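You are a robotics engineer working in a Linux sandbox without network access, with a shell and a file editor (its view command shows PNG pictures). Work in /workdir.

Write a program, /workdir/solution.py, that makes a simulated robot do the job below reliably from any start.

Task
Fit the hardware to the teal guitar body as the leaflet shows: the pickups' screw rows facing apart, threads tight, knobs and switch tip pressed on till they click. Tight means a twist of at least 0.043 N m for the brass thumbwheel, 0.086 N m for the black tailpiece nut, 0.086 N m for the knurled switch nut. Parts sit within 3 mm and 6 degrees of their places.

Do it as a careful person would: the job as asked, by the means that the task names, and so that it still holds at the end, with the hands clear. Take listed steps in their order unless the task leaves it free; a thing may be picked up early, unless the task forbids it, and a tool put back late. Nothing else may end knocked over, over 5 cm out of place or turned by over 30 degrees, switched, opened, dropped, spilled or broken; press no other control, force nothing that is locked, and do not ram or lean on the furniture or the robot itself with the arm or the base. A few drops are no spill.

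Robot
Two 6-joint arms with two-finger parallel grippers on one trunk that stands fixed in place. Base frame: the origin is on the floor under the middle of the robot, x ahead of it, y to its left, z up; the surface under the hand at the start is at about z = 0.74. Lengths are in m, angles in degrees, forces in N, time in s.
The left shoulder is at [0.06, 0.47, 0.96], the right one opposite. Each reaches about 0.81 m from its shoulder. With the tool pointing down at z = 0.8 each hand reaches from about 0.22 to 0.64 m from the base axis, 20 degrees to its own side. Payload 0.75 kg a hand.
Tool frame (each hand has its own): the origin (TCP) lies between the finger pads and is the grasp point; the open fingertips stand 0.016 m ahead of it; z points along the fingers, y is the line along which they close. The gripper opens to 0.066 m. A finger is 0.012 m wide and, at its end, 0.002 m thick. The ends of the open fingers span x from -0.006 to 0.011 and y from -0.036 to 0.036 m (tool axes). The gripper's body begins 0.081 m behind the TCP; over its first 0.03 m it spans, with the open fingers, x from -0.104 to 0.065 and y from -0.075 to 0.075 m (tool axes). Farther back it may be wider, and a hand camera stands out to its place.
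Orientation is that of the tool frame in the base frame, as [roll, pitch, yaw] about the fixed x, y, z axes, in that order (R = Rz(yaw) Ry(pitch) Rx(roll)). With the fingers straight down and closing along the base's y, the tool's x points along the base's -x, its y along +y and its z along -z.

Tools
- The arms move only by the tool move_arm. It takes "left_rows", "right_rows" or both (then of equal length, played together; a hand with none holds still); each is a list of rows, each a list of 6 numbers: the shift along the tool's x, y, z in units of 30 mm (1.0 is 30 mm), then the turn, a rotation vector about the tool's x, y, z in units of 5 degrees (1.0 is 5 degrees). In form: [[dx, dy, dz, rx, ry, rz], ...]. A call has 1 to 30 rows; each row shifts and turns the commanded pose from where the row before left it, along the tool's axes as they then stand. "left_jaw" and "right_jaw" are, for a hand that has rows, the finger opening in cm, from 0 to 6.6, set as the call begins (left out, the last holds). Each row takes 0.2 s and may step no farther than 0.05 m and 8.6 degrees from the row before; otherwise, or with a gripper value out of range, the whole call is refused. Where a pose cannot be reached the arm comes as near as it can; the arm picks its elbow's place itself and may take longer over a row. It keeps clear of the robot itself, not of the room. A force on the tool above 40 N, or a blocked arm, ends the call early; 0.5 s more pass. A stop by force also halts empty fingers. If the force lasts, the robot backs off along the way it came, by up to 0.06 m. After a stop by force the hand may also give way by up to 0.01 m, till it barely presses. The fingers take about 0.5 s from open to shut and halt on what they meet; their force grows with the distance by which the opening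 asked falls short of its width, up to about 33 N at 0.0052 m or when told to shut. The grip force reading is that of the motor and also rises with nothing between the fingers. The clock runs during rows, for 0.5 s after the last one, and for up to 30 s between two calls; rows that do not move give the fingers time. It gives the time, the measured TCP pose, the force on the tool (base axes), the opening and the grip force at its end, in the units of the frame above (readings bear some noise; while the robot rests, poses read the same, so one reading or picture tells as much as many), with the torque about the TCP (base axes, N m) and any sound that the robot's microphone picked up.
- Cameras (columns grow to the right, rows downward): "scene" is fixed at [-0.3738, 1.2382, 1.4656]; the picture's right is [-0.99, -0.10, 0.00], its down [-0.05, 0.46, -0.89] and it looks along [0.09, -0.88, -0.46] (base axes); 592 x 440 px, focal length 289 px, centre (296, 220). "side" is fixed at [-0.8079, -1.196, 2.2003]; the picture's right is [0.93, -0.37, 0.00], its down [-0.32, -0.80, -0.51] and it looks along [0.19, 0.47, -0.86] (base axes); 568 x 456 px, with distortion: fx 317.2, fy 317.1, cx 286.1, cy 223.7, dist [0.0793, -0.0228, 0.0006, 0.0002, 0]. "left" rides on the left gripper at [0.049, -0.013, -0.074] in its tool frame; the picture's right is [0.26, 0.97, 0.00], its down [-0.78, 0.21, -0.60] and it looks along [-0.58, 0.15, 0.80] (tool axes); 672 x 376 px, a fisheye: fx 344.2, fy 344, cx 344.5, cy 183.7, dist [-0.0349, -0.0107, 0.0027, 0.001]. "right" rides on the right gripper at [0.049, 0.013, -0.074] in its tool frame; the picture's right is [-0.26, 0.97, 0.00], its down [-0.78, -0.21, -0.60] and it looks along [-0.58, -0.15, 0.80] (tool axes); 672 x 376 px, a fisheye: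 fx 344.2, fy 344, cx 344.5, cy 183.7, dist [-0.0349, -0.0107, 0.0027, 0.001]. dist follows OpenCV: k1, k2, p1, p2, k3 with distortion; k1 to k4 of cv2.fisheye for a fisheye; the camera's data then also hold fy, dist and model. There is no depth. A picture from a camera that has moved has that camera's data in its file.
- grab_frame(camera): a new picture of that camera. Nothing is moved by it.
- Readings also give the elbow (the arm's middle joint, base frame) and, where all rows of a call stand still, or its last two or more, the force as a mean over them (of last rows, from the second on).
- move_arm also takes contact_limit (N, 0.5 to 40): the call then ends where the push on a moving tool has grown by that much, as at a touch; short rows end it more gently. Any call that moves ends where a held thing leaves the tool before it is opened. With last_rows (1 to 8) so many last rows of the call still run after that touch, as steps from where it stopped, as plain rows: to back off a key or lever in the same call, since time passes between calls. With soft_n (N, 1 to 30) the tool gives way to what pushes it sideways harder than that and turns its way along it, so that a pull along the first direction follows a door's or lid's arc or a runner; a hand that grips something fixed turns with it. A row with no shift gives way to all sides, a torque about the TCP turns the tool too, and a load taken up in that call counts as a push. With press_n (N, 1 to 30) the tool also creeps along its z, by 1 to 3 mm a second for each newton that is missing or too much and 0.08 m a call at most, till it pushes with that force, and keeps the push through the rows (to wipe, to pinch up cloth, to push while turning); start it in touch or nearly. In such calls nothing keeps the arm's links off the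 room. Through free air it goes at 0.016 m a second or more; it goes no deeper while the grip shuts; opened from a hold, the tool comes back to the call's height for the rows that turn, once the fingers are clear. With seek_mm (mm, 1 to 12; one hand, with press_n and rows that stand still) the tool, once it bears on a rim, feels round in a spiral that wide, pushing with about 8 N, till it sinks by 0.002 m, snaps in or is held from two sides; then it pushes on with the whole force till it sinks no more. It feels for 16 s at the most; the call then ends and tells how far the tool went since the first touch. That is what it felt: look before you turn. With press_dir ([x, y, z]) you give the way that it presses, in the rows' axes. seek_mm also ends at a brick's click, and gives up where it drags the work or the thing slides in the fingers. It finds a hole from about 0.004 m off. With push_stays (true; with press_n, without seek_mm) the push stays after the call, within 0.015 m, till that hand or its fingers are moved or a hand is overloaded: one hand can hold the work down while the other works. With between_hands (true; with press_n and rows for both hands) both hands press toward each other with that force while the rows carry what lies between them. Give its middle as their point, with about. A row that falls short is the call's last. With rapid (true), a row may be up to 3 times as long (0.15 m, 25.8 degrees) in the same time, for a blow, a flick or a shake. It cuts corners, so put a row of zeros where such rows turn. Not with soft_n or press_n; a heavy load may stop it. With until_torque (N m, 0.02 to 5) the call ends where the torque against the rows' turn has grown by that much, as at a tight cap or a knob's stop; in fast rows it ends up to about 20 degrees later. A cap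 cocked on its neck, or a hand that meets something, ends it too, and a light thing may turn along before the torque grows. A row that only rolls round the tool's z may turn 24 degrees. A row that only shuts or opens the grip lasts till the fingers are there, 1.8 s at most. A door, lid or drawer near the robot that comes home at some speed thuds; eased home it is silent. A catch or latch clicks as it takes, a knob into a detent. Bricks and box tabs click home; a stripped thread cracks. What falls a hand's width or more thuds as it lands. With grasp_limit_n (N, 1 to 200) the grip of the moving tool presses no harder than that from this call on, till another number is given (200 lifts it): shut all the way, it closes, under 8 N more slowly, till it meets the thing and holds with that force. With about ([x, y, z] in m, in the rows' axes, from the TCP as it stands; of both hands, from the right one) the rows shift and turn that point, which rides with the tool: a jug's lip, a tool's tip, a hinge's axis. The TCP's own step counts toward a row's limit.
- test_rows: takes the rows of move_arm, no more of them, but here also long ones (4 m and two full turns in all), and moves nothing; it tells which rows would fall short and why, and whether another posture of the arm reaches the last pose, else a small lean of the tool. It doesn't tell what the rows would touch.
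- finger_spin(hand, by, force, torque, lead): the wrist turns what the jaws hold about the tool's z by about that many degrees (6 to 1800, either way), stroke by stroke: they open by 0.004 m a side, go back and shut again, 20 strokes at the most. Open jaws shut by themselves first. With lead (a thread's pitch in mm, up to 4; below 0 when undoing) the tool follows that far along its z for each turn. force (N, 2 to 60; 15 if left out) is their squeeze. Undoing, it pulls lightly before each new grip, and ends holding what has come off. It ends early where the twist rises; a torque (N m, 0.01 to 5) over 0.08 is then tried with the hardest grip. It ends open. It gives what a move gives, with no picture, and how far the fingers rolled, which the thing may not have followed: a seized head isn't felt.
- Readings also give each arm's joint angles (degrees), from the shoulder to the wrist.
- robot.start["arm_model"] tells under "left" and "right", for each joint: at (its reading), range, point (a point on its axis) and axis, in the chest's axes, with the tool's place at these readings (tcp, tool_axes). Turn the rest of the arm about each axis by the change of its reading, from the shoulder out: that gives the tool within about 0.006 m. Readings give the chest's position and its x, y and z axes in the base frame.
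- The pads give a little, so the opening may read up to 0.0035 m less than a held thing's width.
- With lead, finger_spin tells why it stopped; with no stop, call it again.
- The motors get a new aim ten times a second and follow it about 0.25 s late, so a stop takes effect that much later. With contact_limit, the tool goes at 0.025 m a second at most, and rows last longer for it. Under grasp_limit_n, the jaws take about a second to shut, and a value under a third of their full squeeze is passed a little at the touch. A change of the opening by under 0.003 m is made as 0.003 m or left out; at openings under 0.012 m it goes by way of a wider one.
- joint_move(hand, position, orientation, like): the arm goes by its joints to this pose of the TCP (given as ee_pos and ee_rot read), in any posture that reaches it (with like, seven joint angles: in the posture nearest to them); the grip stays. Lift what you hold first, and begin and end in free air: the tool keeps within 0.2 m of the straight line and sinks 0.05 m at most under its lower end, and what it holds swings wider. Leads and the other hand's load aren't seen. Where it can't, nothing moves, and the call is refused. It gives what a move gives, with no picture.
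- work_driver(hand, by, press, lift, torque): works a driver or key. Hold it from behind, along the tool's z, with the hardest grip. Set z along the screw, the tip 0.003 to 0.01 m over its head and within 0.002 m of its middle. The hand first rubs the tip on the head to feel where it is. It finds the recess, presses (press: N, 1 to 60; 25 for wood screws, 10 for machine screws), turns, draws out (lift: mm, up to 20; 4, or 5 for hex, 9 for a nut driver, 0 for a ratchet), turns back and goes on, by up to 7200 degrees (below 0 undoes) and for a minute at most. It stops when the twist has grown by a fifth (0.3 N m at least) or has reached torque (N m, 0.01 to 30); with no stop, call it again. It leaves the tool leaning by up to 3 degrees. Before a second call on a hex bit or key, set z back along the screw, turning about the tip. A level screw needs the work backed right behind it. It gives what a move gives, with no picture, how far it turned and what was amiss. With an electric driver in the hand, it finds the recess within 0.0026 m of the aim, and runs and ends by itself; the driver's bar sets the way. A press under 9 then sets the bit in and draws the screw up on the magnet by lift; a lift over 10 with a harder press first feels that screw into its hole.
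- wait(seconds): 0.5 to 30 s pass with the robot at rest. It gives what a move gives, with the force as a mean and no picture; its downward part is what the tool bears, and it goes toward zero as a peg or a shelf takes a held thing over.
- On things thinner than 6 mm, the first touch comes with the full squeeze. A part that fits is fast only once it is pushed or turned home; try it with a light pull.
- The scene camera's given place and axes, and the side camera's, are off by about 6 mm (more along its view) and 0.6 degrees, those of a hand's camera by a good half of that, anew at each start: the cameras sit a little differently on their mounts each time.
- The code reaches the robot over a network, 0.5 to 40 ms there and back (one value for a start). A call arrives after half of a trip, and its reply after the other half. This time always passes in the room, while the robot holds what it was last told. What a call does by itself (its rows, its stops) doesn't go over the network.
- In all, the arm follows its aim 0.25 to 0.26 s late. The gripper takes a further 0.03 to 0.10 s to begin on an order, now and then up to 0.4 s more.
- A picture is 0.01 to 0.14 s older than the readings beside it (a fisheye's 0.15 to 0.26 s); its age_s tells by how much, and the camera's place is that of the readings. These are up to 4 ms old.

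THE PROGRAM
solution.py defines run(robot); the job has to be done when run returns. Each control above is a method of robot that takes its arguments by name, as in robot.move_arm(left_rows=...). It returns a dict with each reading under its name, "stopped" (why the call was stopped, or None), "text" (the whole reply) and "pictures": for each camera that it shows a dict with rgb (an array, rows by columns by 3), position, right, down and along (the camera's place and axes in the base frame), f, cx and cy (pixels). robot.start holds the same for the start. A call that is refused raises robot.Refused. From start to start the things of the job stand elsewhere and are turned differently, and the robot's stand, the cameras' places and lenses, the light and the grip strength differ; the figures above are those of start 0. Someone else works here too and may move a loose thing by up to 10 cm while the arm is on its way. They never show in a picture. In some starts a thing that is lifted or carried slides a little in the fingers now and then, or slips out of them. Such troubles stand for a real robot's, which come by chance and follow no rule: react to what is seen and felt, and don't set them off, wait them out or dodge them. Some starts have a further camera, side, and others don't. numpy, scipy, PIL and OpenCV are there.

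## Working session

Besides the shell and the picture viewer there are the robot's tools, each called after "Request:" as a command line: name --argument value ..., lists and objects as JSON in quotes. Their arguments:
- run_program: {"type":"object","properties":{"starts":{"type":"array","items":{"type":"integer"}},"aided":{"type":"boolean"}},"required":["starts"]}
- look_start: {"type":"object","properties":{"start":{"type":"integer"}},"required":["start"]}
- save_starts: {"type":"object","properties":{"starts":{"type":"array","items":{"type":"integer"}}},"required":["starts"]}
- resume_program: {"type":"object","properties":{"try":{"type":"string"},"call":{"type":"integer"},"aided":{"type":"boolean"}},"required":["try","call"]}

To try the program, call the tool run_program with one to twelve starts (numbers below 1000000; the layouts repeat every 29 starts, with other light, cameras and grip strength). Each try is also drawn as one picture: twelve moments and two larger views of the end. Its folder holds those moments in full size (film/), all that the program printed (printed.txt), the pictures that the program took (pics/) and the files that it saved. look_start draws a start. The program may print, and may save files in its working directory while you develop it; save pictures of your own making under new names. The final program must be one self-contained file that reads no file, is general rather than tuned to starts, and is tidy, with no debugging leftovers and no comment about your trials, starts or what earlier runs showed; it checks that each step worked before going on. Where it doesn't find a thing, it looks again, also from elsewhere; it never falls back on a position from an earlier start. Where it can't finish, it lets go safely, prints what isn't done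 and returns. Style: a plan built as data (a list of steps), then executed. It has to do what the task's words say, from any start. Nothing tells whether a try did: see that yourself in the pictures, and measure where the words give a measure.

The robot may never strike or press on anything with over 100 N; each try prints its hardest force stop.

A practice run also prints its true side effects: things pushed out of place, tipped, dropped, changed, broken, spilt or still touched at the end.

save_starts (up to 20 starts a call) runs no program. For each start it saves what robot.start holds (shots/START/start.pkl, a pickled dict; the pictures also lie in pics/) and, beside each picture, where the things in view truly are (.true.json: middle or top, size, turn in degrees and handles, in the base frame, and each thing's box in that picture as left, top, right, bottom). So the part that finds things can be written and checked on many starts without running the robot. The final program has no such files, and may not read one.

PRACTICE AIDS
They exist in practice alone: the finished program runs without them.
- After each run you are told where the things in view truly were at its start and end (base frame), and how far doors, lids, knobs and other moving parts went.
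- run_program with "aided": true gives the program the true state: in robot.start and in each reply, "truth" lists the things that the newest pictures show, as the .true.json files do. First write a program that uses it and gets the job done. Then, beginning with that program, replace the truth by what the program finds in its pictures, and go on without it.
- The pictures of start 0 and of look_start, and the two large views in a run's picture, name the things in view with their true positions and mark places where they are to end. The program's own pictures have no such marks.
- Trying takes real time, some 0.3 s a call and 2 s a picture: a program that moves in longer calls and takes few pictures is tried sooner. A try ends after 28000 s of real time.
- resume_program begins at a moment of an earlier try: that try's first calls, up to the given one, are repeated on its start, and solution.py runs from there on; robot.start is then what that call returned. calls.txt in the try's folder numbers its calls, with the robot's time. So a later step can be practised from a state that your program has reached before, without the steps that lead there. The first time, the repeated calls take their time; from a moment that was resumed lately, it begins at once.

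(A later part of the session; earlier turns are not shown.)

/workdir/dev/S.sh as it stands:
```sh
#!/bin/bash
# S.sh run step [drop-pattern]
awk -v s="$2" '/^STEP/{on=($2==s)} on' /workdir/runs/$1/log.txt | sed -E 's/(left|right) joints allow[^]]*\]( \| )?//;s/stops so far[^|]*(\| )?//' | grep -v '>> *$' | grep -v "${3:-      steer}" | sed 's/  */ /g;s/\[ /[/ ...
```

```bash
cd /workdir; ls runs/037_start226/film | tr '\n' ' '; python3 -c "
from PIL import Image;import glob
print(Image.open('runs/037_start226/film.png').size,[Image.open(f).size for f in sorted(glob.glob('runs/037_start226/film/*'))[-3:]])"; for n in 226 228 231 204 206 210 215 221 222 229; do echo "=== $n"; grep '^STEP\|released' runs/037_start$n/log.txt | awk '/^STEP/{if(l)print l;l="";next}{l=$0}END{print l}' | sed 's/  */ /g;s/released p[0-9]* //;s/\[ /[/;s/\. / /g' | awk '{q=$NF;split(q,a,"/"); if (a[1]/a[2]<0.62) print}'; done
```

```text
00_0s.png 01_59s.png 02_150s.png 03_245s.png 04_385s.png 05_591s.png 06_909s.png 07_1119s.png 08_1377s.png 09_1694s.png 10_2202s.png 11_2592s.png (1280, 1000) [(640, 400), (640, 400), (640, 400)]
=== 226
 tailpiece nut [1.8 -1 2.3 0 0.3 -0 ] 57/100
 tailpiece nut [-1.1 0.5 0.5 0 0.2 0 ] 27/45
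 knob [-0.7 0.5 2.1 0.5 -0.1 0 ] 56/140
 knob [-1.1 0.3 4.6 0.4 -1.8 0 ] 71/142
 knob [0.3 0.2 0.6 0.2 0.1 -0 ] 29/63
 knob [-0.4 0.3 1.1 0.3 0.5 -0 ] 61/143
=== 228
 pickup [-0.1 1 -2.2 -0 1.7 -0.1] 117/194
 knob [-0.5 0.5 1.2 0.7 0.5 0 ] 55/147
 knob [0.1 0.5 0.5 0.2 0.2 0 ] 30/60
 knob [1.6 -0.9 3.7 -0 0.8 0 ] 51/136
 knob [0.6 0.5 3.5 0.3 0.1 0 ] 55/140
=== 231
 tailpiece nut [1.1 -0 2.3 0 -0 -0 ] 26/45
 tailpiece nut [-0.6 0.4 2.3 -0.1 -0 -0 ] 23/46
 knob [-0.8 -0 3.2 -0.2 -1.3 0 ] 72/140
 knob [-1 -0.1 3.4 0.3 -1 0 ] 63/140
 knob [0.2 0.1 -0 0.3 -0.1 0 ] 30/64
 knob [0.5 0.2 -0.4 -0.1 -0.8 -0 ] 68/147
=== 204
 knob [-0.3 0.1 2.4 0.2 -0.9 -0 ] 80/144
 knob [-0.8 0.1 3.3 0.2 -1 0 ] 69/147
 knob [-0.6 0.3 3.2 0 -1.4 0 ] 70/145
 knob [-0.7 0.2 3.5 -0 -1.7 0 ] 79/146
=== 206
 tailpiece nut [-0.6 1.1 1.7 -0.6 0.6 -0 ] 27/47
 tailpiece nut [-0.6 0.5 0.1 0 0.1 -0 ] 28/47
 knob [-0.5 0.1 2.8 0.1 -1.2 -0 ] 75/145
 knob [-0.5 0.5 1.2 0 0.3 0 ] 77/145
 knob [0.2 -0.2 1.2 0.9 0.6 -0 ] 84/145
 knob [-0.7 0.3 4.2 -0.2 0.2 0 ] 47/146
=== 210
 tailpiece nut [-1.1 0.6 1.4 0 0.2 -0 ] 24/48
 knob [-1 0.6 2.4 0.5 -0.4 -0 ] 53/147
 knob [-0.3 0.3 1.8 -0.2 -0.2 -0 ] 36/63
 knob [-0.5 0.3 1.1 0.1 0.1 -0 ] 37/63
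 knob [-0.5 0.6 1.9 -0 -0.3 0 ] 29/62
=== 215
 tailpiece nut [-0.1 -0.2 -0.2 -0.3 0.2 0 ] 28/46
 knob [-0.6 0.4 2.3 0.6 -0.3 -0 ] 47/145
 knob [-0.6 0.6 1.8 0.4 -0.2 0 ] 48/144
 knob [0.1 0.4 0.2 0.1 0.2 0 ] 39/66
 knob [0.8 1.6 1.5 0.3 0.1 -0 ] 29/60
=== 221
 tailpiece nut [-1.4 0.6 0.1 -0.1 0.3 -0 ] 29/49
 knob [-0.3 0.2 2.6 0.5 -0 -0 ] 62/149
 knob [-1 0 3.8 0.3 -1.3 -0 ] 66/149
 knob [0.3 0.1 0.8 0 -0.3 -0 ] 31/63
=== 222
 knob [-0.6 -0 2.9 -0.3 -1.2 0 ] 73/147
 knob [0.1 -0.1 0.7 -0.1 0.1 -0 ] 63/134
 knob [-1.5 -0.6 4.7 0.1 -1.5 0 ] 77/147
=== 229
 knob [-0.3 0.5 0.9 -0.1 0.4 0 ] 30/66
 knob [-0.4 0.2 2.2 -0.1 -0.4 0 ] 32/67
 knob [-0.4 0.3 1.4 -0.2 0 -0 ] 33/66
 knob [-0.7 0.2 2.3 -0.4 0.3 -0 ] 54/151
```

View /workdir/runs/037_start229/film.png

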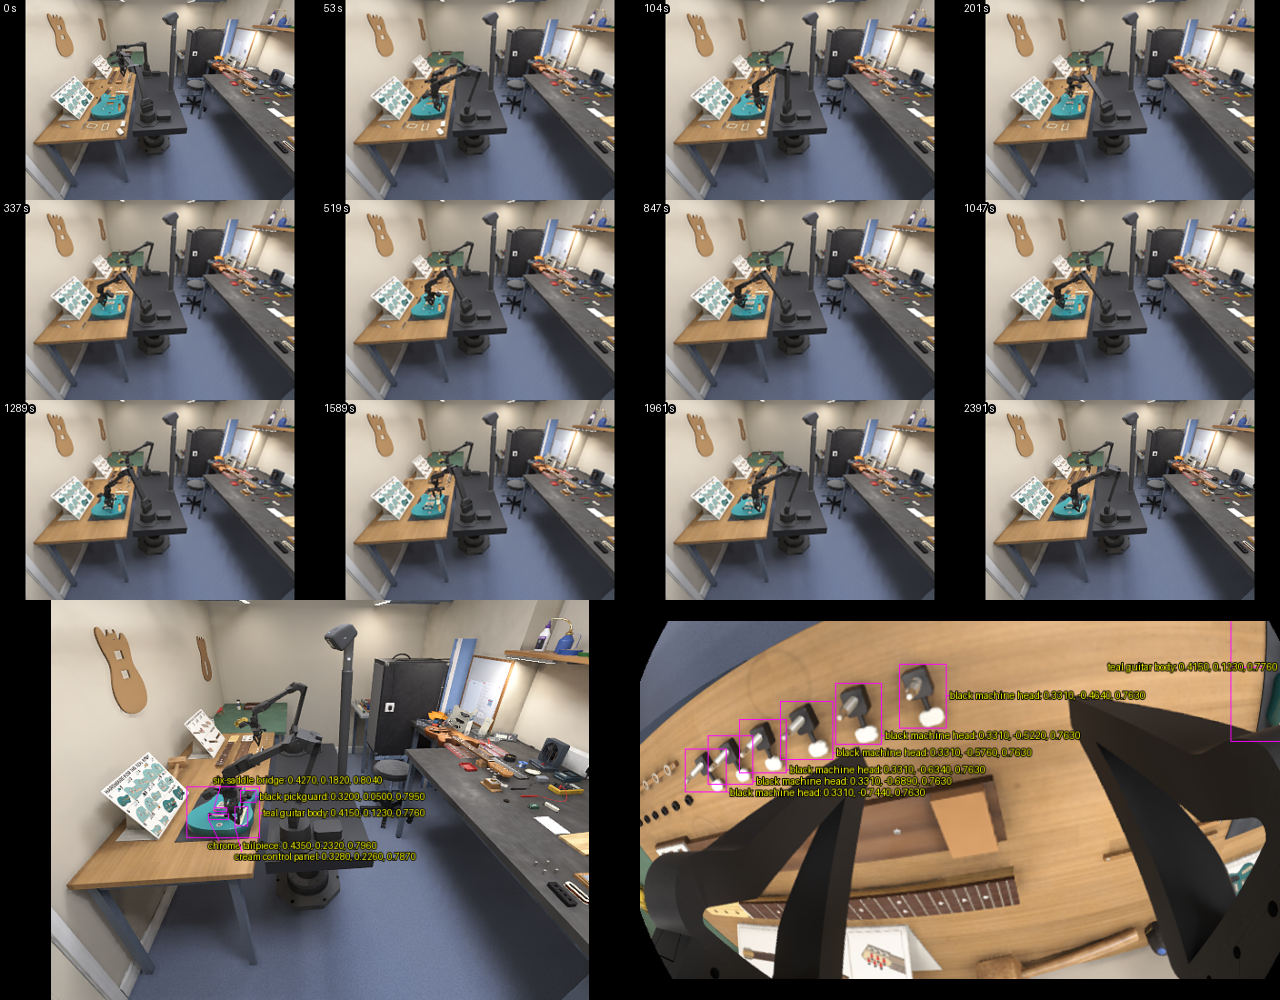

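```bash
cd /workdir; dev/S.sh 037_start222 4 '      steer\|    body\|    host' | cut -c1-130 | head -90
```

```text
STEP 4 thumbwheel 1 t327
 leg right relay cost 12.9 lean 0 t327 #202 gap 66.1 ff 0 F [17. 15. -2.] 
 inspect p52 thumbwheel [1.1 1.2 -0.3 0. 0. -0.] 99/91
 at [0.09 0.01 0.94 -0.04 -0.22 0.39] t341 #213 gap 37.1 ff 0 F [2. 2. 5.] 
 shut [-0.19 -0.16 1.16 -0.03 -0.32 0.4] t343 #214 gap 19.9 ff 33 F [3. 2. 5.] 
 in hand p53 thumbwheel [0.1 -0. -0.8 -0. -0.2 0.] 66/80
 in hand p54 thumbwheel [-0.3 -0.1 -0.3 0. -0. -0.] 73/80
 put [0.27 -0.13 -0.38 0.14 -0.16 -0.11] t352 #221 gap 19.9 ff 33 F [8. 9. 2.] 
 leg left last cost 9.6 lean 18 t300 #223 gap 56.3 ff 0 F [10. -2. -2.] 
 inspect p55 thumbwheel [0.4 -0.9 -0.7 0. -0.1 -0.] 89/92
 at [1.61 0.19 1.24 -0.11 0.65 0.21] t373 #235 gap 37.1 ff 0 F [7. -10. 1.] 
 shut [2.1 -1.37 1.61 -0.08 0.65 0.3] t375 #236 gap 18.5 ff 33 F [7. -11. 1.] 
 in hand p56 thumbwheel [-1. 0. -0.5 0.1 -0.3 -0.] 61/77
 at [0.68 -0.04 0.41 -0.21 0.36 0.31] t380 #242 gap 28.7 ff 0 F [6. -8. 2.] 
 shut [1.05 -0.34 0.6 -0.03 0.45 0.22] t382 #243 gap 18.5 ff 33 F [-5. 7. -1.] 
 in hand p57 thumbwheel [0.8 0.1 -0.3 -0. -0.1 -0.] 60/79
 in hand p58 thumbwheel [3.8 -0.3 1.5 -0. 0.4 -0.] 72/87
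 over [0.1 1.18 23.39 0.29 0.24 0.27] t392 #253 gap 18.2 ff 33 F [6. -6. 3.] 
 in [0.32 2.71 21.12 1.5 0.15 0.21] t394 #255 gap 18.2 ff 33 F [9. -8. 9.] 
 #257 >> the left tool went since the first touch: [-0.0033, 0.0029, -0.0152] | stopped in row 2 (left hand): it sank and bears ag
 seek [0.22 -1.74 6.09 2.3 0.22 0.12] t403 #258 gap 18.2 ff 33 F [-11. 10. -1.] 
 #262 >> stopped in row 2 (left hand): the force on the tool passed its limit at 40 N (the readings are from after the stop)
 down [0.28 -0.01 6.18 1.71 0.07 0.08] t408 #263 gap 18.2 ff 34 F [-6. 5. -0.] 
 strokes 39 -30 lean 14 rise 2.5
 stroke 67 [-0.02 -2.22 -2.33] -0.15 t420 #272 gap 18.5 ff 33 F [3. -3. 4.] 
 stroke 135 [-1.01 0.63 -0.51] -0.13 t429 #278 gap 19.9 ff 33 F [4. -4. 1.] 
 stroke 203 [-0.66 0.63 -2.52] -0.11 t434 #280 gap 18.5 ff 33 F [-1. 2. 0.] 
 stroke 272 [-0.9 -0.06 -0.41] -0.14 t439 #283 gap 19.9 ff 33 F [16. -13. 7.] 
 stroke 340 [-1.71 1.4 -1.76] -0.1 t446 #286 gap 18.5 ff 33 F [6. -6. -0.] 
 stroke 408 [-1.61 0.51 -1.8] -0.1 t451 #288 gap 19.9 ff 33 F [9. -10. -0.] 
 stroke 475 [-1.42 -0.01 0.68] -0.03 t456 #290 gap 18.5 ff 33 F [-10. 9. -0.] 
 stroke 543 [-1.51 0.2 -1.43] -0.09 t462 #293 gap 19.9 ff 33 F [-3. 2. 1.] 
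 stroke 611 [-1.29 -0.32 -1.81] -0.11 t467 #295 gap 18.5 ff 33 F [-21. 19. -1.] 
 stroke 680 [-1.28 0.29 -1.8] -0.09 t473 #299 gap 19.9 ff 33 F [3. -3. -0.] 
 stroke 747 [-1.4 -1.07 1.97] -0.02 t478 #301 gap 18.2 ff 33 F [8. -7. 4.] 
 stroke 815 [-1.46 0.29 -1.83] -0.09 t483 #303 gap 19.9 ff 33 F [20. -18. 1.] 
 stroke 883 [-1.48 -1.19 -0.49] -0.08 t489 #306 gap 18.5 ff 33 F [-5. 4. 0.] 
 stroke 951 [-1.44 -1.93 0.59] -0.01 t494 #308 gap 18.5 ff 33 F [-6. 4. -1.] 
 stroke 1019 [-1.76 1.26 0.38] -0.09 t499 #310 gap 18.2 ff 33 F [4. -3. 5.] 
 stroke 1088 [-1.45 -1.29 0.41] 0.01 t504 #312 gap 19.6 ff 33 F [15. -15. 4.] 
 stroke 1088 [-1.06 -2.12 4.78] -0.13 t513 #314 gap 4.9 ff 33 F [-17. 17. 0.] 
 strokes 39 -30 lean 14 rise 0
 stroke 1156 [-1.64 -2.77 2.5] -0.08 t525 #322 gap 18.5 ff 33 F [-16. 13. -1.] 
 stroke 1224 [-1.22 0.18 -3.69] -0.05 t531 #325 gap 19.9 ff 33 F [14. -14. 0.] 
 stroke 1292 [-1.62 -1.5 1.1] -0.14 t536 #327 gap 18.5 ff 33 F [8. -8. 4.] 
 stroke 1359 [-1.65 -0.59 0.62] -0.17 t541 #329 gap 19.9 ff 33 F [-13. 10. 0.] 
 stroke 1427 [-1.57 -1.02 1.32] -0.06 t546 #331 gap 18.5 ff 33 F [-7. 5. 0.] 
 stroke 1494 [-1.35 -2.69 1.98] -0.02 t551 #333 gap 19.6 ff 33 F [6. -7. 1.] 
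 stroke 1562 [-1.53 -0.05 -2.19] -0.11 t556 #335 gap 18.5 ff 32 F [14. -14. 1.] 
 stroke 1631 [-1.53 -0.09 -3.8] -0.08 t564 #340 gap 19.9 ff 33 F [17. -17. 4.] 
 stroke 1699 [-1.82 -2.77 0.77] -0.08 t569 #343 gap 18.5 ff 33 F [-17. 15. -0.] 
 stroke 1767 [-1.76 -1.85 0.32] -0.07 t580 #348 gap 19.9 ff 33 F [-16. 15. 2.] 
 stroke 1835 [-1.65 -2.96 2.13] -0.07 t588 #352 gap 18.2 ff 33 F [12. -13. 8.] 
 stroke 1903 [-1.02 -4.29 1.79] -0.08 t595 #354 gap 18.2 ff 33 F [10. -13. 2.] 
 #356 >> stopped in row 12 (left hand): the torque grew by the amount asked
 stroke 1903 T [0.44 -4.18 5.47] -0.03 t607 #357 gap 4.6 ff 33 F [-18. 16. -4.] 

TROUBLE the fingers lost the thumbwheel t607 #357 gap 4.6 ff 33 F [-18. 16. -4.] 
 strokes 39 -30 lean 14 rise 0
 stroke 1971 [-1.43 -1.55 0.36] -0.09 t628 #371 gap 18.5 ff 33 F [12. -11. 7.] 
 stroke 2039 [-1.55 -0.06 -0.91] -0.1 t635 #373 gap 19.2 ff 32 F [-17. 16. 0.] 
 #376 >> stopped in row 12 (left hand): the torque grew by the amount asked
 stroke 2039 T [0.87 -2.85 5.32] -0.04 t647 #377 gap 4.2 ff 34 F [-2. 2. 0.] 

TROUBLE the fingers lost the thumbwheel t647 #377 gap 4.2 ff 34 F [-2. 2. 0.] 
 strokes 39 -30 lean 14 rise 0
 #388 >> stopped in row 11 (left hand): the torque grew by the amount asked
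 stroke 2039 T [0.52 -2.53 5.11] -0.07 t664 #389 gap 4.2 ff 33 F [-17. 16. -4.] 

TROUBLE the fingers lost the thumbwheel t664 #389 gap 4.2 ff 33 F [-17. 16. -4.] 
 relocated p66 thumbwheel [0.3 0.5 -0.7 -0.1 -0.4 0.] 157/196
 strokes 39 -30 lean 14 rise 2.5
 stroke 0 [0.11 -2.49 2.73] -0.1 t694 #408 gap 5.3 ff 34 F [9. -8. 4.] 
 strokes 39 -30 lean 14 rise 0
 #416 >> stopped in row 8 (left hand): the torque grew by the amount asked
 stroke 48 T [0.19 -0.84 -2.95] 0.05 t707 #417 gap 18.5 ff 33 F [3. -2. 1.] 
 #420 >> stopped in row 7 (left hand): the torque grew by the amount asked
 stroke 55 T [0.76 0.91 0.88] 0.01 t713 #421 gap 18.9 ff 33 F [4. -4. 1.] 
 stroke 55 [-0.25 -2.01 5.13] -0.11 t721 #423 gap 5.3 ff 33 F [12. -13. 8.] 

TROUBLE the fingers lost the thumbwheel t721 #423 gap 5.3 ff 33 F [12. -13. 8.] 
 relocated p69 thumbwheel [0.4 0.3 -0.4 -0.9 -0.5 0.] 164/196
 strokes 39 -30 lean 14 rise 2.5
 #436 >> stopped in row 7 (left hand): the torque grew by the amount asked
 stroke 6 T [0.68 1.26 -2.92] 0.03 t742 #437 gap 18.9 ff 33 F [-4. 4. -1.] 
 strokes 39 -30 lean 14 rise 0
 #447 >> stopped in row 7 (left hand): the torque grew by the amount asked
 stroke 6 T [1.37 0.33 5.94] 0.14 t756 #448 gap 4.6 ff 33 F [8. -8. 5.] 

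TROUBLE the fingers lost the thumbwheel t756 #448 gap 4.6 ff 33 F [8. -8. 5.] 
```

```bash
cd /workdir; grep '^#\(35[2-7]\|37[1-7]\|38[5-9]\|42[1-3]\|44[4-8]\) ' runs/037_start222/trace.txt | sed 's/  */ /g;s/\[ /[/g;s/ \]/]/g;s/from \[[^]]*\] //;s/until_torque.: 0.0537[0-9]*/T/' | cut -c1-260;  dev/S.sh 037_start222 4 '      steer\|    body\|    host' | cut -c1-130 | sed -n '91,120p'
```

```text
#352 l 13 0 {'T} to [42.7 59.09 40.09 -0.07 62.34 -30.] q [42.9 60.06 40.19 0.13 62.63 -29.18] felt [42.64 60.36 40.68 0.1 61.97 -29.23] new [42.69 59.28 40.39 -0.02 62.21 -29.92] xyz [527.22 37.49 811.64] F [12. -13. 8.]
#353 l 6 28.6 {'until_torque': 0.3} to [42.69 59.28 40.39 -0.02 62.21 39.] q [42.73 60.08 40.43 -0.04 62.28 38.65] felt [42.86 58.57 40.33 -0.06 61.95 38.64] new [42.71 59.18 40.36 -0.03 62.06 38.83] xyz [528.81 39.08 810.32] F [10. -8. 1.]
#354 l 13 0 {'T} to [42.71 59.18 40.36 -0.03 62.06 -30.] q [42.96 60.08 40.26 0.22 62.14 -29.] felt [42.45 58.83 40.29 0.11 61.82 -29.06] new [42.68 59.13 40.33 0.01 61.97 -29.91] xyz [527.86 36.16 811.3] F [10. -13. 2.]
#355 l 6 28.6 {'until_torque': 0.3} to [42.68 59.13 40.33 0.01 61.97 39.] q [42.71 60.08 40.21 -0.08 62.55 38.63] felt [42.72 59.22 39.78 -0.08 62.4 38.64] new [42.68 59.14 40.03 -0.02 62.32 38.81] xyz [529.2 39.17 811.52] F [-7. 6. 1.]
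#357 l 13 0 {'T} to [42.68 59.14 40.03 -0.02 62.32 -30.] q [42.8 60.02 39.7 0.38 62.59 -14.49] felt [42.81 58.37 38.71 0.24 62.77 -14.51] new [42.81 58.37 38.71 0.24 62.77 -14.51] xyz [529.32 36.26 814.98] F [-18. 16. -4.]
#371 l 13 0 {'T} to [42.91 62.23 33.31 -0.39 67.73 -30.] q [42.99 63.34 33.71 -0.18 67.89 -29.] felt [43.02 63.47 34.07 -0.34 67.47 -29.07] new [42.92 62.41 33.69 -0.37 67.64 -29.91] xyz [527.81 37.08 809.87] F [12. -11. 7.]
#372 l 6 28.6 {'until_torque': 0.3} to [42.92 62.41 33.69 -0.37 67.64 39.] q [42.92 63.38 33.61 -0.36 68.08 38.93] felt [42.95 61.98 33.44 -0.35 67.79 38.96] new [42.92 62.35 33.56 -0.37 67.8 39.05] xyz [528.29 38. 810.07] F [9. -8. 1.]
#373 l 13 0 {'T} to [42.92 62.35 33.56 -0.37 67.8 -30.] q [42.91 63.44 33.76 -0.3 68.12 -29.28] felt [42.97 62.73 33.21 -0.43 68.15 -29.35] new [42.93 62.41 33.39 -0.39 67.92 -29.94] xyz [527.69 38.58 808.6] F [-17. 16. 0.]
#374 l 6 28.6 {'until_torque': 0.3} to [42.93 62.41 33.39 -0.39 67.92 39.] q [42.96 63.48 34.11 -0.41 67.5 38.49] felt [42.9 62.71 34.26 -0.4 67.13 38.51] new [42.92 62.45 33.82 -0.39 67.48 38.68] xyz [528.24 38.58 805.89] F [14. -13. 4.]
#375 l 2 None {} to [42.73 62.96 32.43 -0.33 68.36 38.46] q [42.81 63.44 33.24 -0.43 68. 38.82] felt [42.65 62.35 32.66 -0.4 68.27 38.83] new [42.72 62.87 32.53 -0.35 68.2 38.64] xyz [530.69 38.18 811.34] F [-16. 14. -1.]
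#377 l 13 0 {'T} to [42.72 62.87 32.53 -0.35 68.2 -30.] q [42.88 63.61 32.22 0.09 68.61 -9.76] felt [42.94 62.03 31.73 -0.12 68.32 -9.79] new [42.94 62.03 31.73 -0.12 68.32 -9.79] xyz [530.1 35.79 814.83] F [-2. 2. 0.]
#385 l 3 29.6 {} to [43.01 60.4 37.03 -0.37 66.08 6.2] q [42.88 60.89 37.07 -0.41 66.22 6.1] felt [43.08 60.79 37.05 -0.38 65.91 6.14] new [43.04 60.47 37.04 -0.38 65.98 6.24] xyz [527.96 39.85 817.93] F [-0. 2. 4.]
#386 l 2 None {} to [43. 62.73 33.18 -0.36 67.58 6.18] q [42.89 63. 34.19 -0.4 67.19 6.11] felt [42.88 62.65 33.7 -0.38 67.39 6.1] new [42.98 62.54 33.51 -0.37 67.37 6.17] xyz [530.03 37.47 811.35] F [-20. 18. 1.]
#387 l 2 28.6 {'until_torque': 0.3} to [42.98 62.54 33.51 -0.37 67.37 39.] q [42.9 63.28 33.68 -0.31 67.69 38.54] felt [42.99 63.1 33.3 -0.28 67.81 38.56] new [42.98 62.74 33.41 -0.34 67.55 38.72] xyz [529.51 37.26 811.17] F [-17. 16. 2.]
#389 l 13 0 {'T} to [42.98 62.74 33.41 -0.34 67.55 -30.] q [42.89 62.98 33.63 0. 67.46 -8.15] felt [42.9 61.22 32.77 -0.21 67.65 -8.2] new [42.9 61.22 32.77 -0.21 67.65 -8.2] xyz [530.11 35.56 814.62] F [-17. 16. -4.]
#421 l 8 0 {'T} to [43.05 58.89 39.73 -0.07 62.03 -30.] q [42.8 60.2 40.3 -0.3 62. 32.5] felt [42.71 59.09 40.18 -0.19 62.03 32.51] new [42.71 59.09 40.18 -0.19 62.03 32.51] xyz [529.64 38.4 810.39] F [4. -4. 1.]
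#422 l 3 28.6 {'until_torque': 0.3} to [42.71 59.09 40.18 -0.19 62.03 39.] q [42.81 60.08 40.27 -0.07 62.21 38.87] felt [42.9 59.2 39.67 -0.09 62.4 38.88] new [42.73 59.11 39.92 -0.16 62.16 39.02] xyz [529.23 37.97 811.5] F [-14. 13. -0.]
#423 l 8 0 {'T} to [42.73 59.11 39.92 -0.16 62.16 -30.] q [42.91 59.77 40.38 0.23 61.86 -28.93] felt [42.7 60.04 40.9 0.07 61.41 -29.01] new [42.73 59.25 40.41 -0.09 61.9 -29.9] xyz [528.64 35.48 814.64] F [12. -13. 8.]
#444 l 2 None {} to [43.1 62.27 32.51 -0.34 68.13 5.96] q [43. 64.2 32. -0.3 68.7 5.8] felt [43.17 62.44 31.77 -0.29 68.35 5.84] new [43.11 62.3 31.92 -0.33 68.4 5.95] xyz [529.31 36.2 810.11] F [12. -10. 1.]
#445 l 2 28.6 {'until_torque': 0.3} to [43.11 62.3 31.92 -0.33 68.4 39.] q [42.8 63.7 33.7 -0.6 67.1 38.3] felt [42.85 62.53 33.45 -0.53 67.29 38.37] new [42.97 62.33 33.14 -0.46 67.28 38.49] xyz [530.91 38.23 806.36] F [-1. 1. 0.]
#446 l 2 None {} to [43.2 62.62 32.07 -0.53 68.06 38.72] q [43.13 63.64 32.95 -0.54 68.04 38.94] felt [43.28 62.77 32.45 -0.47 68.27 38.99] new [43.26 62.64 32.27 -0.51 68.18 38.77] xyz [528.72 35.41 811.37] F [-14. 14. -0.]
#448 l 8 0 {'T} to [43.26 62.64 32.27 -0.51 68.18 -30.] q [43.03 63.51 32.38 -0.92 68.6 30.45] felt [42.97 63.18 32.52 -0.76 68.28 30.56] new [42.97 63.18 32.52 -0.76 68.28 30.56] xyz [530.71 36.74 815.46] F [8. -8. 5.]
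 relocated p72 thumbwheel [0.3 0.4 -0.7 -0.7 -0.6 -0.] 167/195
 strokes 39 -30 lean 14 rise 2.5
 #462 >> stopped in row 8 (left hand): the torque grew by the amount asked
 stroke 0 T [1.64 -1.39 2.67] -0.04 t782 #463 gap 4.2 ff 33 F [-19. 17. -4.] 
 strokes 39 -30 lean 14 rise 0
 #475 >> stopped in row 6 (left hand): the torque grew by the amount asked
 stroke 6 T [1.37 1.63 -1.34] 0.13 t797 #476 gap 18.9 ff 33 F [-10. 9. -0.] 
 #480 >> stopped in row 7 (left hand): the torque grew by the amount asked
 stroke 14 T [0.13 1.75 0.5] 0.02 t804 #481 gap 18.5 ff 33 F [7. -7. 2.] 
 #483 >> stopped in row 6 (left hand): the torque grew by the amount asked
 stroke 18 T [1.15 1.65 0.58] 0.06 t808 #484 gap 18.5 ff 33 F [18. -16. 2.] 
 released p73 thumbwheel [0. 0.6 -0.6 0.5 0.6 -0.] 75/92
 truth [([-60.0, 38.0, 6.0], [2, 10], 55.0, 0)]
== saved 4 call 488
```

```bash
cd /workdir; dev/S.sh 037_start215 4 '      steer\|    body\|    host' | cut -c1-130 | grep -B3 -A2 TROUBLE; dev/S.sh 037_start222 15 '      steer\|    body\|    host' | cut -c1-150 | head -70
```

```text
 stroke 2067 [-1.31 -2.33 -0.17] -0.05 t647 #363 gap 18.7 ff 32 F [1. -3. 2.] 
 stroke 2067 [0.15 -5.86 6.38] -0.06 t654 #366 gap 4.9 ff 31 F [-5. 2. 2.] 

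TROUBLE the fingers lost the thumbwheel t654 #366 gap 4.9 ff 31 F [-5. 2. 2.] 
 strokes 27 -30 lean 16 rise 0
 stroke 2122 [-0.31 -2.83 -0.89] -0.1 t673 #379 gap 18.7 ff 31 F [-19. 14. -0.] 
--
 stroke 2403 [-1.42 -1.31 1.36] -0.02 t708 #391 gap 18.5 ff 31 F [-23. 17. 0.] 
 stroke 2403 [-0.36 -1.9 5.71] -0.13 t714 #393 gap 4.7 ff 31 F [-10. 7. 3.] 

TROUBLE the fingers lost the thumbwheel t714 #393 gap 4.7 ff 31 F [-10. 7. 3.] 
 strokes 27 -30 lean 16 rise 0
 stroke 2403 [-0.05 -2.51 5.58] -0.11 t739 #408 gap 4.8 ff 31 F [18. -16. 6.] 

TROUBLE the fingers lost the thumbwheel t739 #408 gap 4.8 ff 31 F [18. -16. 6.] 
 relocated p70 thumbwheel [0.6 1.1 0.1 2. -0.4 -0.] 157/192
 strokes 27 -30 lean 16 rise 2.5
STEP 15 knob 4 t2127
 leg right last cost 0.3 lean 6 t2127 #1282 gap 65.8 ff 0 F [-15. -21. 0.] 
 inspect p131 knob [1.8 -0.2 0.1 0. 0. 0.] 57/66
 at [-0.03 0.02 -0.33 0.05 -0.02 0.44] t2138 #1286 gap 35.0 ff 0 F [-13. -4. 3.] 
 shut [-0.98 -0.18 -0.28 0.26 -0.1 0.44] t2139 #1287 gap 17.8 ff 33 F [-14. -5. 4.] 
 in hand p132 knob [-4.5 -0.4 2.8 -0.1 -11.2 0.] 57/62
 at [-0.41 0.38 -0.24 0.05 -0.72 0.35] t2142 #1290 gap 27.6 ff 0 F [-16. -4. 4.] 
 shut [-0.49 0.18 -0.36 0.03 -0.63 0.24] t2144 #1291 gap 17.5 ff 33 F [-14. -4. 3.] 
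 in hand p133 knob [4.5 -0.5 -0.5 -0. -0.1 0.] 64/72
 at [-0.27 0.89 -0.64 0.17 0.69 0.18] t2147 #1295 gap 27.6 ff 0 F [-8. -1. -4.] 
 shut [-2.08 0.13 -2.62 -0.16 0.56 0.16] t2149 #1296 gap 17.8 ff 33 F [-7. -2. -0.] 
 #1297 >> stopped in row 5 (right hand): the held thing left the tool

TROUBLE the right arm was stopped on its way: stopped in row 5 (right hand): the held thing left the tool
 spot knob 0.71 0.63L 0.07L 0.07 0.05 0.04L
 identify knob 1 0.65 [536.9 -328.22 740.] -155.6790766169756 [135, 136, 137, 138]
 leg right relay cost 13.9 lean 0 t2182 #1312 gap 66.1 ff 0 F [-16. -6. 0.] 
 inspect p139 knob [-4.4 -1.3 -0.2 -0. -0. 2.2] 29/72

TROUBLE the knob is not where it was t2191 #1314 gap 66.1 ff 0 F [3. 1. 5.] 
 spot knob 0.66 0.38L 0.09L 0.05 0.03
 identify knob 0 0.68 [536.7 -329.01 740.] 0.00022287181628584675 [141, 142, 143, 144]
 leg right last cost 0.4 lean 6 t2222 #1327 gap 66.1 ff 0 F [-17. -6. 1.] 
 inspect p145 knob [-1.5 -0.6 -0.8 -0. -0. 0.] 43/67
 at [-0.45 0.47 0.33 0.13 0.06 0.35] t2236 #1333 gap 35.0 ff 0 F [-13. -4. 1.] 
 shut [-0.73 0.3 0.34 0.05 0.02 -0.25] t2238 #1334 gap 18.5 ff 33 F [-4. -0. 1.] 
 in hand p146 knob [-0.8 -0. 0.1 0. 0. 0.] 23/67
 in hand p147 knob [-1.5 -0.4 0.2 -0. -0.1 0.] 22/67

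TROUBLE the knob lies badly in the fingers t2243 #1337 gap 18.5 ff 32 F [-0. 0. 5.] 
 in hand p148 knob [-0.5 -0.2 0.3 -0. 0.1 0.] 12/67
 put [0.66 1.01 3.04 0.26 -0.11 -0.15] t2255 #1344 gap 18.5 ff 33 F [-11. -6. 9.] 
 spot knob 0.61 0.39L 0.11L 0.07L 0.06 0.05
 identify knob 1 0.70 [534.59 -332.7 740.] -165.0419377926014 [150, 151, 152, 153]
 leg right relay cost 13.8 lean 0 t2286 #1358 gap 66.1 ff 0 F [-20. -6. 0.] 
 inspect p154 knob [-0.1 0.3 -0.5 0. 0. -2.] 41/38
 at [-0.03 0.17 0.68 -0.09 0.01 0.37] t2305 #1364 gap 35.0 ff 0 F [2. -0. 5.] 
 shut [0.12 -0.16 1.22 -0.07 -0.3 0.37] t2307 #1365 gap 17.5 ff 33 F [3. -0. 7.] 
 in hand p155 knob [-0.6 0.2 0.4 0. 0.6 -0.] 44/31
 put [-1.58 0.97 2.2 0.41 0.13 0.28] t2318 #1371 gap 17.5 ff 33 F [-6. -5. 7.] 
 leg right last cost 10.7 lean 48 t2320 #1373 gap 26.2 ff 0 F [-2. -2. -9.] 
 inspect p156 knob [1.4 0.2 -0. -0. 0. -3.7] 43/38
 at [0.59 0.47 -0.04 -0.73 0.47 -0.02] t2333 #1378 gap 35.0 ff 0 F [-3. -11. 6.] 
 shut [-0.1 -0.54 0.07 -0.52 0.28 -0.01] t2335 #1379 gap 17.5 ff 33 F [-4. -5. 5.] 
 in hand p157 knob [0.8 -0.1 -0.1 -0. -1.1 0.] 38/31
 put [-1.25 -2.09 -0.62 0.11 -0.22 0.47] t2346 #1385 gap 17.5 ff 32 F [-12. -13. 4.] 
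 leg left last cost 0.3 lean 6 t2041 #1387 gap 66.1 ff 0 F [11. -2. -2.] 
 inspect p158 knob [-0.3 -0. 0.5 -0. 0.1 -0.] 71/70
 at [0.31 -0. 0.61 -0.11 -0.21 0.21] t2364 #1394 gap 35.0 ff 0 F [-13. 13. 2.] 
 shut [0.01 0.39 0.63 -0.22 -0.1 0.11] t2366 #1395 gap 17.5 ff 33 F [-6. 6. 2.] 
 in hand p159 knob [0.3 0.2 -0.1 -0. -0.4 -0.] 64/70
 in hand p160 knob [0. 0.1 0.1 -0. 0. 0.] 72/70
 over [0.04 -0.35 12.13 -0.76 0.25 -0.27] t2378 #1405 gap 17.5 ff 34 F [4. -5. 3.] 
 in [-0.01 -0.17 5.94 -0.96 0.34 -0.16] t2379 #1406 gap 17.5 ff 33 F [-11. 15. 2.] 
 down [-0.21 -0.04 2.41 -0.76 0.25 -0.27] t2380 #1407 gap 17.5 ff 33 F [4. -7. 3.] 
 touch [0.57 -0.09 0.84] t2388 #1413 gap 0.0 ff 26 F [10. -13. 9.] 
 #1414 >> heard: snap
 press 9 [0.75 0.12 -0.48] t2389 #1414 gap 0.0 ff 26 F [12. -17. 26.] 
 thumbed t2392 #1416 gap 0.0 ff 26 F [1. -1. -7.] 
 released p161 knob [-0.5 1.5 4.3 -0.2 -0. 0.] 32/63
 released p162 knob [-1.5 -0.6 4.7 0.1 -1.5 0.] 77/147
 truth [([-104.0, -108.0, 15.0], [5, 24], -58.0, 0)]
== saved 15 call 1420
```

```bash
cd /workdir; dev/S.sh 037_start229 16 '      steer\|    body\|    host' | cut -c1-150 | head -50; for n in 226 231 206 221; do dev/S.sh 037_start$n 17 '      steer\|    body\|    host' | cut -c1-140 | awk '/ over /{exit}{print}'; done
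```

```text
STEP 16 pickguard t1897
 leg right last cost 1.1 lean 16 t1854 #1153 gap 26.5 ff 0 F [10. 2. 0.] 
 inspect p124 pickguard [0.1 -1.6 -1.7 1.3 0.1 -0.4] 201/244
 at [-0.45 -1.33 -3.32 0.57 -0.08 -0.26] t1911 #1162 gap 65.9 ff 0 F [-10. -7. 11.] 

TROUBLE the fingers did not get around the pickguard t1911 #1162 gap 65.9 ff 0 F [-10. -7. 11.] 
 spot pickguard 0.68 0.11 0.06 0.03 0.03 0.02
 leg right last cost 1.8 lean 15 t1919 #1166 gap 65.9 ff 0 F [-22. -12. -4.] 
 inspect p126 pickguard [-0. 0.5 2.1 -7.1 -3.3 -0.8] 132/187
 at [0.83 -0.34 0.22 0.22 -0.18 0.5] t1931 #1170 gap 65.9 ff 0 F [-14. -6. 4.] 
 shut [1.24 0.7 0.76 0.01 -0.28 0.49] t1933 #1171 gap 51.3 ff 25 F [-8. -5. 3.] 
 in hand p127 pickguard [0.2 -0.1 2.4 -0.1 -4.9 -1.4] 135/208
 over [-0.24 0.16 10.62 -0.37 0.36 0.09] t1943 #1178 gap 51.3 ff 26 F [10. 14. -2.] 
 in [-0.66 -3.32 10.25 -2.73 1.21 0.32] t1946 #1181 gap 51.3 ff 26 F [6. 10. 11.] 
 #1183 >> the right tool went since the first touch: [-0.0011, -0.0038, -0.0084] | stopped in row 2 (right hand): it sank and bears again, or is held 
 seek [0.69 0.42 1.84 -2.7 1.31 -0.59] t1962 #1184 gap 51.3 ff 26 F [0. 1. 2.] 
 down [0.68 0.1 2.16 -2.79 1.31 -0.39] t1966 #1188 gap 51.3 ff 26 F [-20. -28. 4.] 
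 released p129 pickguard [0.8 2.5 1. 0.1 -0. 0.5] 168/208
 released p130 pickguard [0.4 2.1 4.1 -0.5 -2. 0.4] 325/419

TROUBLE the pickguard does not sit in its place t1978 #1195 gap 65.9 ff 0 F [-11. -19. -0.] 
 relocated p133 pickguard [-0.8 -0.4 0.1 2.8 -5.9 -0.8] 240/471
 leg right last cost 1.4 lean 11 t1983 #1203 gap 65.9 ff 0 F [10. 3. -1.] 
 inspect p134 pickguard [-0.1 -0.5 0.1 -1.4 0.1 0.9] 172/211
 at [0.46 0.11 0.33 -0.3 -0.35 -0.27] t2009 #1212 gap 65.9 ff 0 F [8. 7. 2.] 
 shut [0.34 1.02 0.84 -0.28 -0.27 -0.16] t2011 #1213 gap 51.0 ff 26 F [11. 14. 6.] 
 in hand p135 pickguard [-0. -1.2 -0.6 0.5 -0.5 0.2] 188/251
 over [-0.41 -0.39 11.41 -0.03 -0. -0.2] t2021 #1222 gap 51.0 ff 26 F [-9. -14. -1.] 
 in [-0.52 -0.27 4.03 -0.53 0.38 -0.16] t2023 #1224 gap 51.0 ff 26 F [4. 8. 4.] 
 down [-0.82 -1.66 2.22 -1.14 0.67 -0.26] t2026 #1227 gap 51.0 ff 26 F [8. 9. 12.] 
 released p136 pickguard [0.3 -0. 0.7 -0.1 0. -0.] 172/213
 truth [([89.0, -80.0, 8.0], [7, 10], -90.0, 0)]
== saved 16 call 1232
STEP 17 switch plate t2190
 leg right last cost 2.0 lean 12 t2190 #1252 gap 66.0 ff 0 F [12. 12. -4.] 
 inspect p137 switch plate [-1. 0.3 -2.1 0.1 0.1 0.] 103/103
 at [0.16 0.1 0.36 0.16 0.33 0.11] t2199 #1257 gap 50.2 ff 0 F [-20. -1. 5.] 
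 shut [-1.99 0.46 0.36 0.03 0.04 0.02] t2202 #1259 gap 0.0 ff 20 F [-14. -1. 4.] 

TROUBLE the switch plate is not in the fingers t2202 #1259 gap 0.0 ff 20 F [-14. -1. 4.] 
 spot switch plate 0.94 0.04 0.02
 leg right last cost 2.0 lean 12 t2209 #1264 gap 66.0 ff 0 F [19. 1. -2.] 
 inspect p139 switch plate [0.2 0.1 -1.9 0.1 -0. 0.] 103/103
 at [-0.02 0.12 1.08 0. 0.15 -0.03] t2220 #1273 gap 49.8 ff 0 F [21. 1. 3.] 
 shut [0.08 1.81 0.9 -0.12 -0.14 -0.06] t2223 #1275 gap 30.4 ff 29 F [21. 1. 2.] 
 in hand p140 switch plate [-3.3 0.3 0.1 -0. 1.1 -0.] 77/80
 at [0.21 0.3 0.54 0.22 -0.27 -0.01] t2226 #1279 gap 41.3 ff 0 F [19. -1. 5.] 
 shut [0.28 1.42 0.89 -0.09 -0.25 -0.02] t2229 #1281 gap 30.4 ff 30 F [-5. 2. 4.] 
 in hand p141 switch plate [-0.4 0.1 0. -0. 0.3 -0.] 65/83
 #1283 >> stopped in row 7 (right hand): the held thing left the tool

TROUBLE the right arm was stopped on its way: stopped in row 7 (right hand): the held thing left the tool
 spot switch plate 0.92 0.05
 leg right last cost 2.8 lean 12 t2237 #1289 gap 66.0 ff 0 F [0. 1. -7.] 
 inspect p143 switch plate [0.5 0.6 -2.5 0. 0.2 -0.] 102/103
 at [-0.24 -0.42 -0.66 0.26 0.73 -0.04] t2246 #1295 gap 50.2 ff 0 F [18. -1. -3.] 
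 shut [0.9 5.09 0.36 -0.23 0.14 -0.24] t2249 #1297 gap 30.4 ff 29 F [24. 0. 0.] 
 in hand p144 switch plate [-1.2 0.1 -0.3 -0. -0.5 -0.] 74/82
 in hand p145 switch plate [-1.1 0. -0.4 -0. -0.3 0.] 62/81
STEP 17 switch plate t1978
 leg right last cost 0.9 lean 6 t1978 #1182 gap 66.0 ff 0 F [10. 15. -3.] 
 inspect p133 switch plate [-0.6 0.1 -0.5 0. 0. 0.] 101/103
 at [-0.18 0.39 -0.62 0.28 -0.01 -0.22] t1987 #1187 gap 49.9 ff 0 F [-11. -1. 6.] 
 shut [-1.53 -0.26 0.02 0.17 -0.32 -0.21] t1990 #1189 gap 32.6 ff 25 F [-9. -1. 5.] 
 in hand p134 switch plate [0.3 0.2 -0.3 0.1 -0.5 -0.] 78/87
 in hand p135 switch plate [0.4 0.1 0. 0. -0.5 -0.] 69/87
 #1193 >> stopped in row 3 (right hand): the held thing left the tool
STEP 17 switch plate t1989
 leg right last cost 1.4 lean 6 t1989 #1200 gap 66.1 ff 0 F [-2. -1. -7.] 
 inspect p135 switch plate [0.8 0.8 -0. -0. 0. -0.] 102/103
 at [0.31 0.18 -0.04 0.02 -0.71 0.12] t1999 #1205 gap 50.0 ff 0 F [2. 1. 7.] 
 shut [0.24 1.6 0.17 -0.09 -0.81 0.02] t2002 #1207 gap 0.0 ff 23 F [1. 1. 7.] 

TROUBLE the switch plate is not in the fingers t2002 #1207 gap 0.0 ff 23 F [1. 1. 7.] 
 spot switch plate 0.96
 leg right last cost 1.4 lean 6 t2010 #1212 gap 66.1 ff 0 F [-16. -3. -2.] 
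 inspect p137 switch plate [1.2 -0. -0.3 0. -0. 0.] 102/103
 at [0.54 0.2 -0.44 -0.24 0.02 -0.61] t2018 #1218 gap 50.0 ff 0 F [-6. -1. 1.] 
 shut [-2.25 -0.9 -1.95 -0.44 -0.37 -0.51] t2021 #1220 gap 0.0 ff 26 F [-1. 1. 4.] 

TROUBLE the switch plate is not in the fingers t2021 #1220 gap 0.0 ff 26 F [-1. 1. 4.] 
 spot switch plate 0.93 0.04
 leg right last cost 1.4 lean 6 t2028 #1225 gap 66.1 ff 0 F [-19. -4. -2.] 
 inspect p139 switch plate [0.4 -0.2 0.2 -0. 0. 0.] 103/103
 at [-0.78 0.3 0.09 -0.11 0.31 -0.1] t2035 #1229 gap 50.0 ff 0 F [-16. -2. 4.] 
 shut [-1.55 -0.25 0.49 -0.24 0.11 -0.3] t2038 #1231 gap 30.4 ff 33 F [10. 3. 3.] 
 in hand p140 switch plate [0.2 0.2 -0.5 0.1 -0.6 -0.] 83/84
 in hand p141 switch plate [0.2 0.1 -0.1 -0.1 -0.7 0.] 74/84
STEP 17 switch plate t1866
 inspect p124 switch plate [0.1 0.5 -0.6 -0.1 -0.1 -0.] 87/103
 shove [0.11 -0.37 0.82] t1880 #1132 gap 9.0 ff 0 F [-15. -2. 3.] 
 shove [0.29 0.29 0.68] t1881 #1133 gap 9.0 ff 0 F [-16. -0. 3.] 
 shove [0.89 0.18 0.44] t1882 #1134 gap 9.0 ff 0 F [-16. -1. 2.] 
 shove [-0.32 0.54 -0.28] t1883 #1135 gap 9.0 ff 0 F [-17. -2. 3.] 
 inspect p125 switch plate [-0.2 -0.7 -1.7 -0. 0.1 -0.] 92/103
 leg right last cost 1.6 lean 5 t1887 #1138 gap 66.0 ff 0 F [2. 1. 5.] 
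 inspect p126 switch plate [0.6 -0.3 -1.7 -0. -0. -0.] 88/103
 at [-0.86 0.02 -0.03 -0.21 0.13 0.05] t1894 #1144 gap 50.0 ff 0 F [10. 1. -2.] 
 shut [0.33 -0.2 1.76 -0.22 0.14 0.02] t1897 #1146 gap 30.0 ff 26 F [-7. 0. 0.] 
 in hand p127 switch plate [-2.4 0.2 0. 0.1 0.8 -0.] 38/80
 at [0.31 0.3 0.47 -0.11 -0.17 0.01] t1900 #1150 gap 42.0 ff 0 F [7. 2. 2.] 
 shut [-1.16 -0.48 0.81 -0.51 -0.36 0.] t1903 #1152 gap 30.2 ff 26 F [-13. -0. 4.] 
 in hand p128 switch plate [0.8 0.3 0.6 0.2 0. -0.] 66/86
 #1154 >> stopped in row 3 (right hand): the held thing left the tool

TROUBLE the right arm was stopped on its way: stopped in row 3 (right hand): the held thing left the tool
 spot switch plate 0.53 0.05 0.03
 leg right last cost 1.5 lean 6 t1912 #1160 gap 65.8 ff 0 F [12. 1. -5.] 
 inspect p130 switch plate [1.6 2.1 0.8 -0.6 17.4 -2.2] 80/81
 at [0.58 -0.18 0.58 -0.37 0.61 0.35] t1921 #1167 gap 49.8 ff 0 F [4. 0. -1.] 
 shut [0.62 0.92 1.63 -0.37 0.6 0.34] t1924 #1169 gap 30.6 ff 26 F [-5. -0. -1.] 
 in hand p131 switch plate [-0.7 0.1 -0.4 -0.3 -1.9 0.] 62/82
 in hand p132 switch plate [-0.6 -0. -0.5 -0.2 -2.4 0.] 52/81
```

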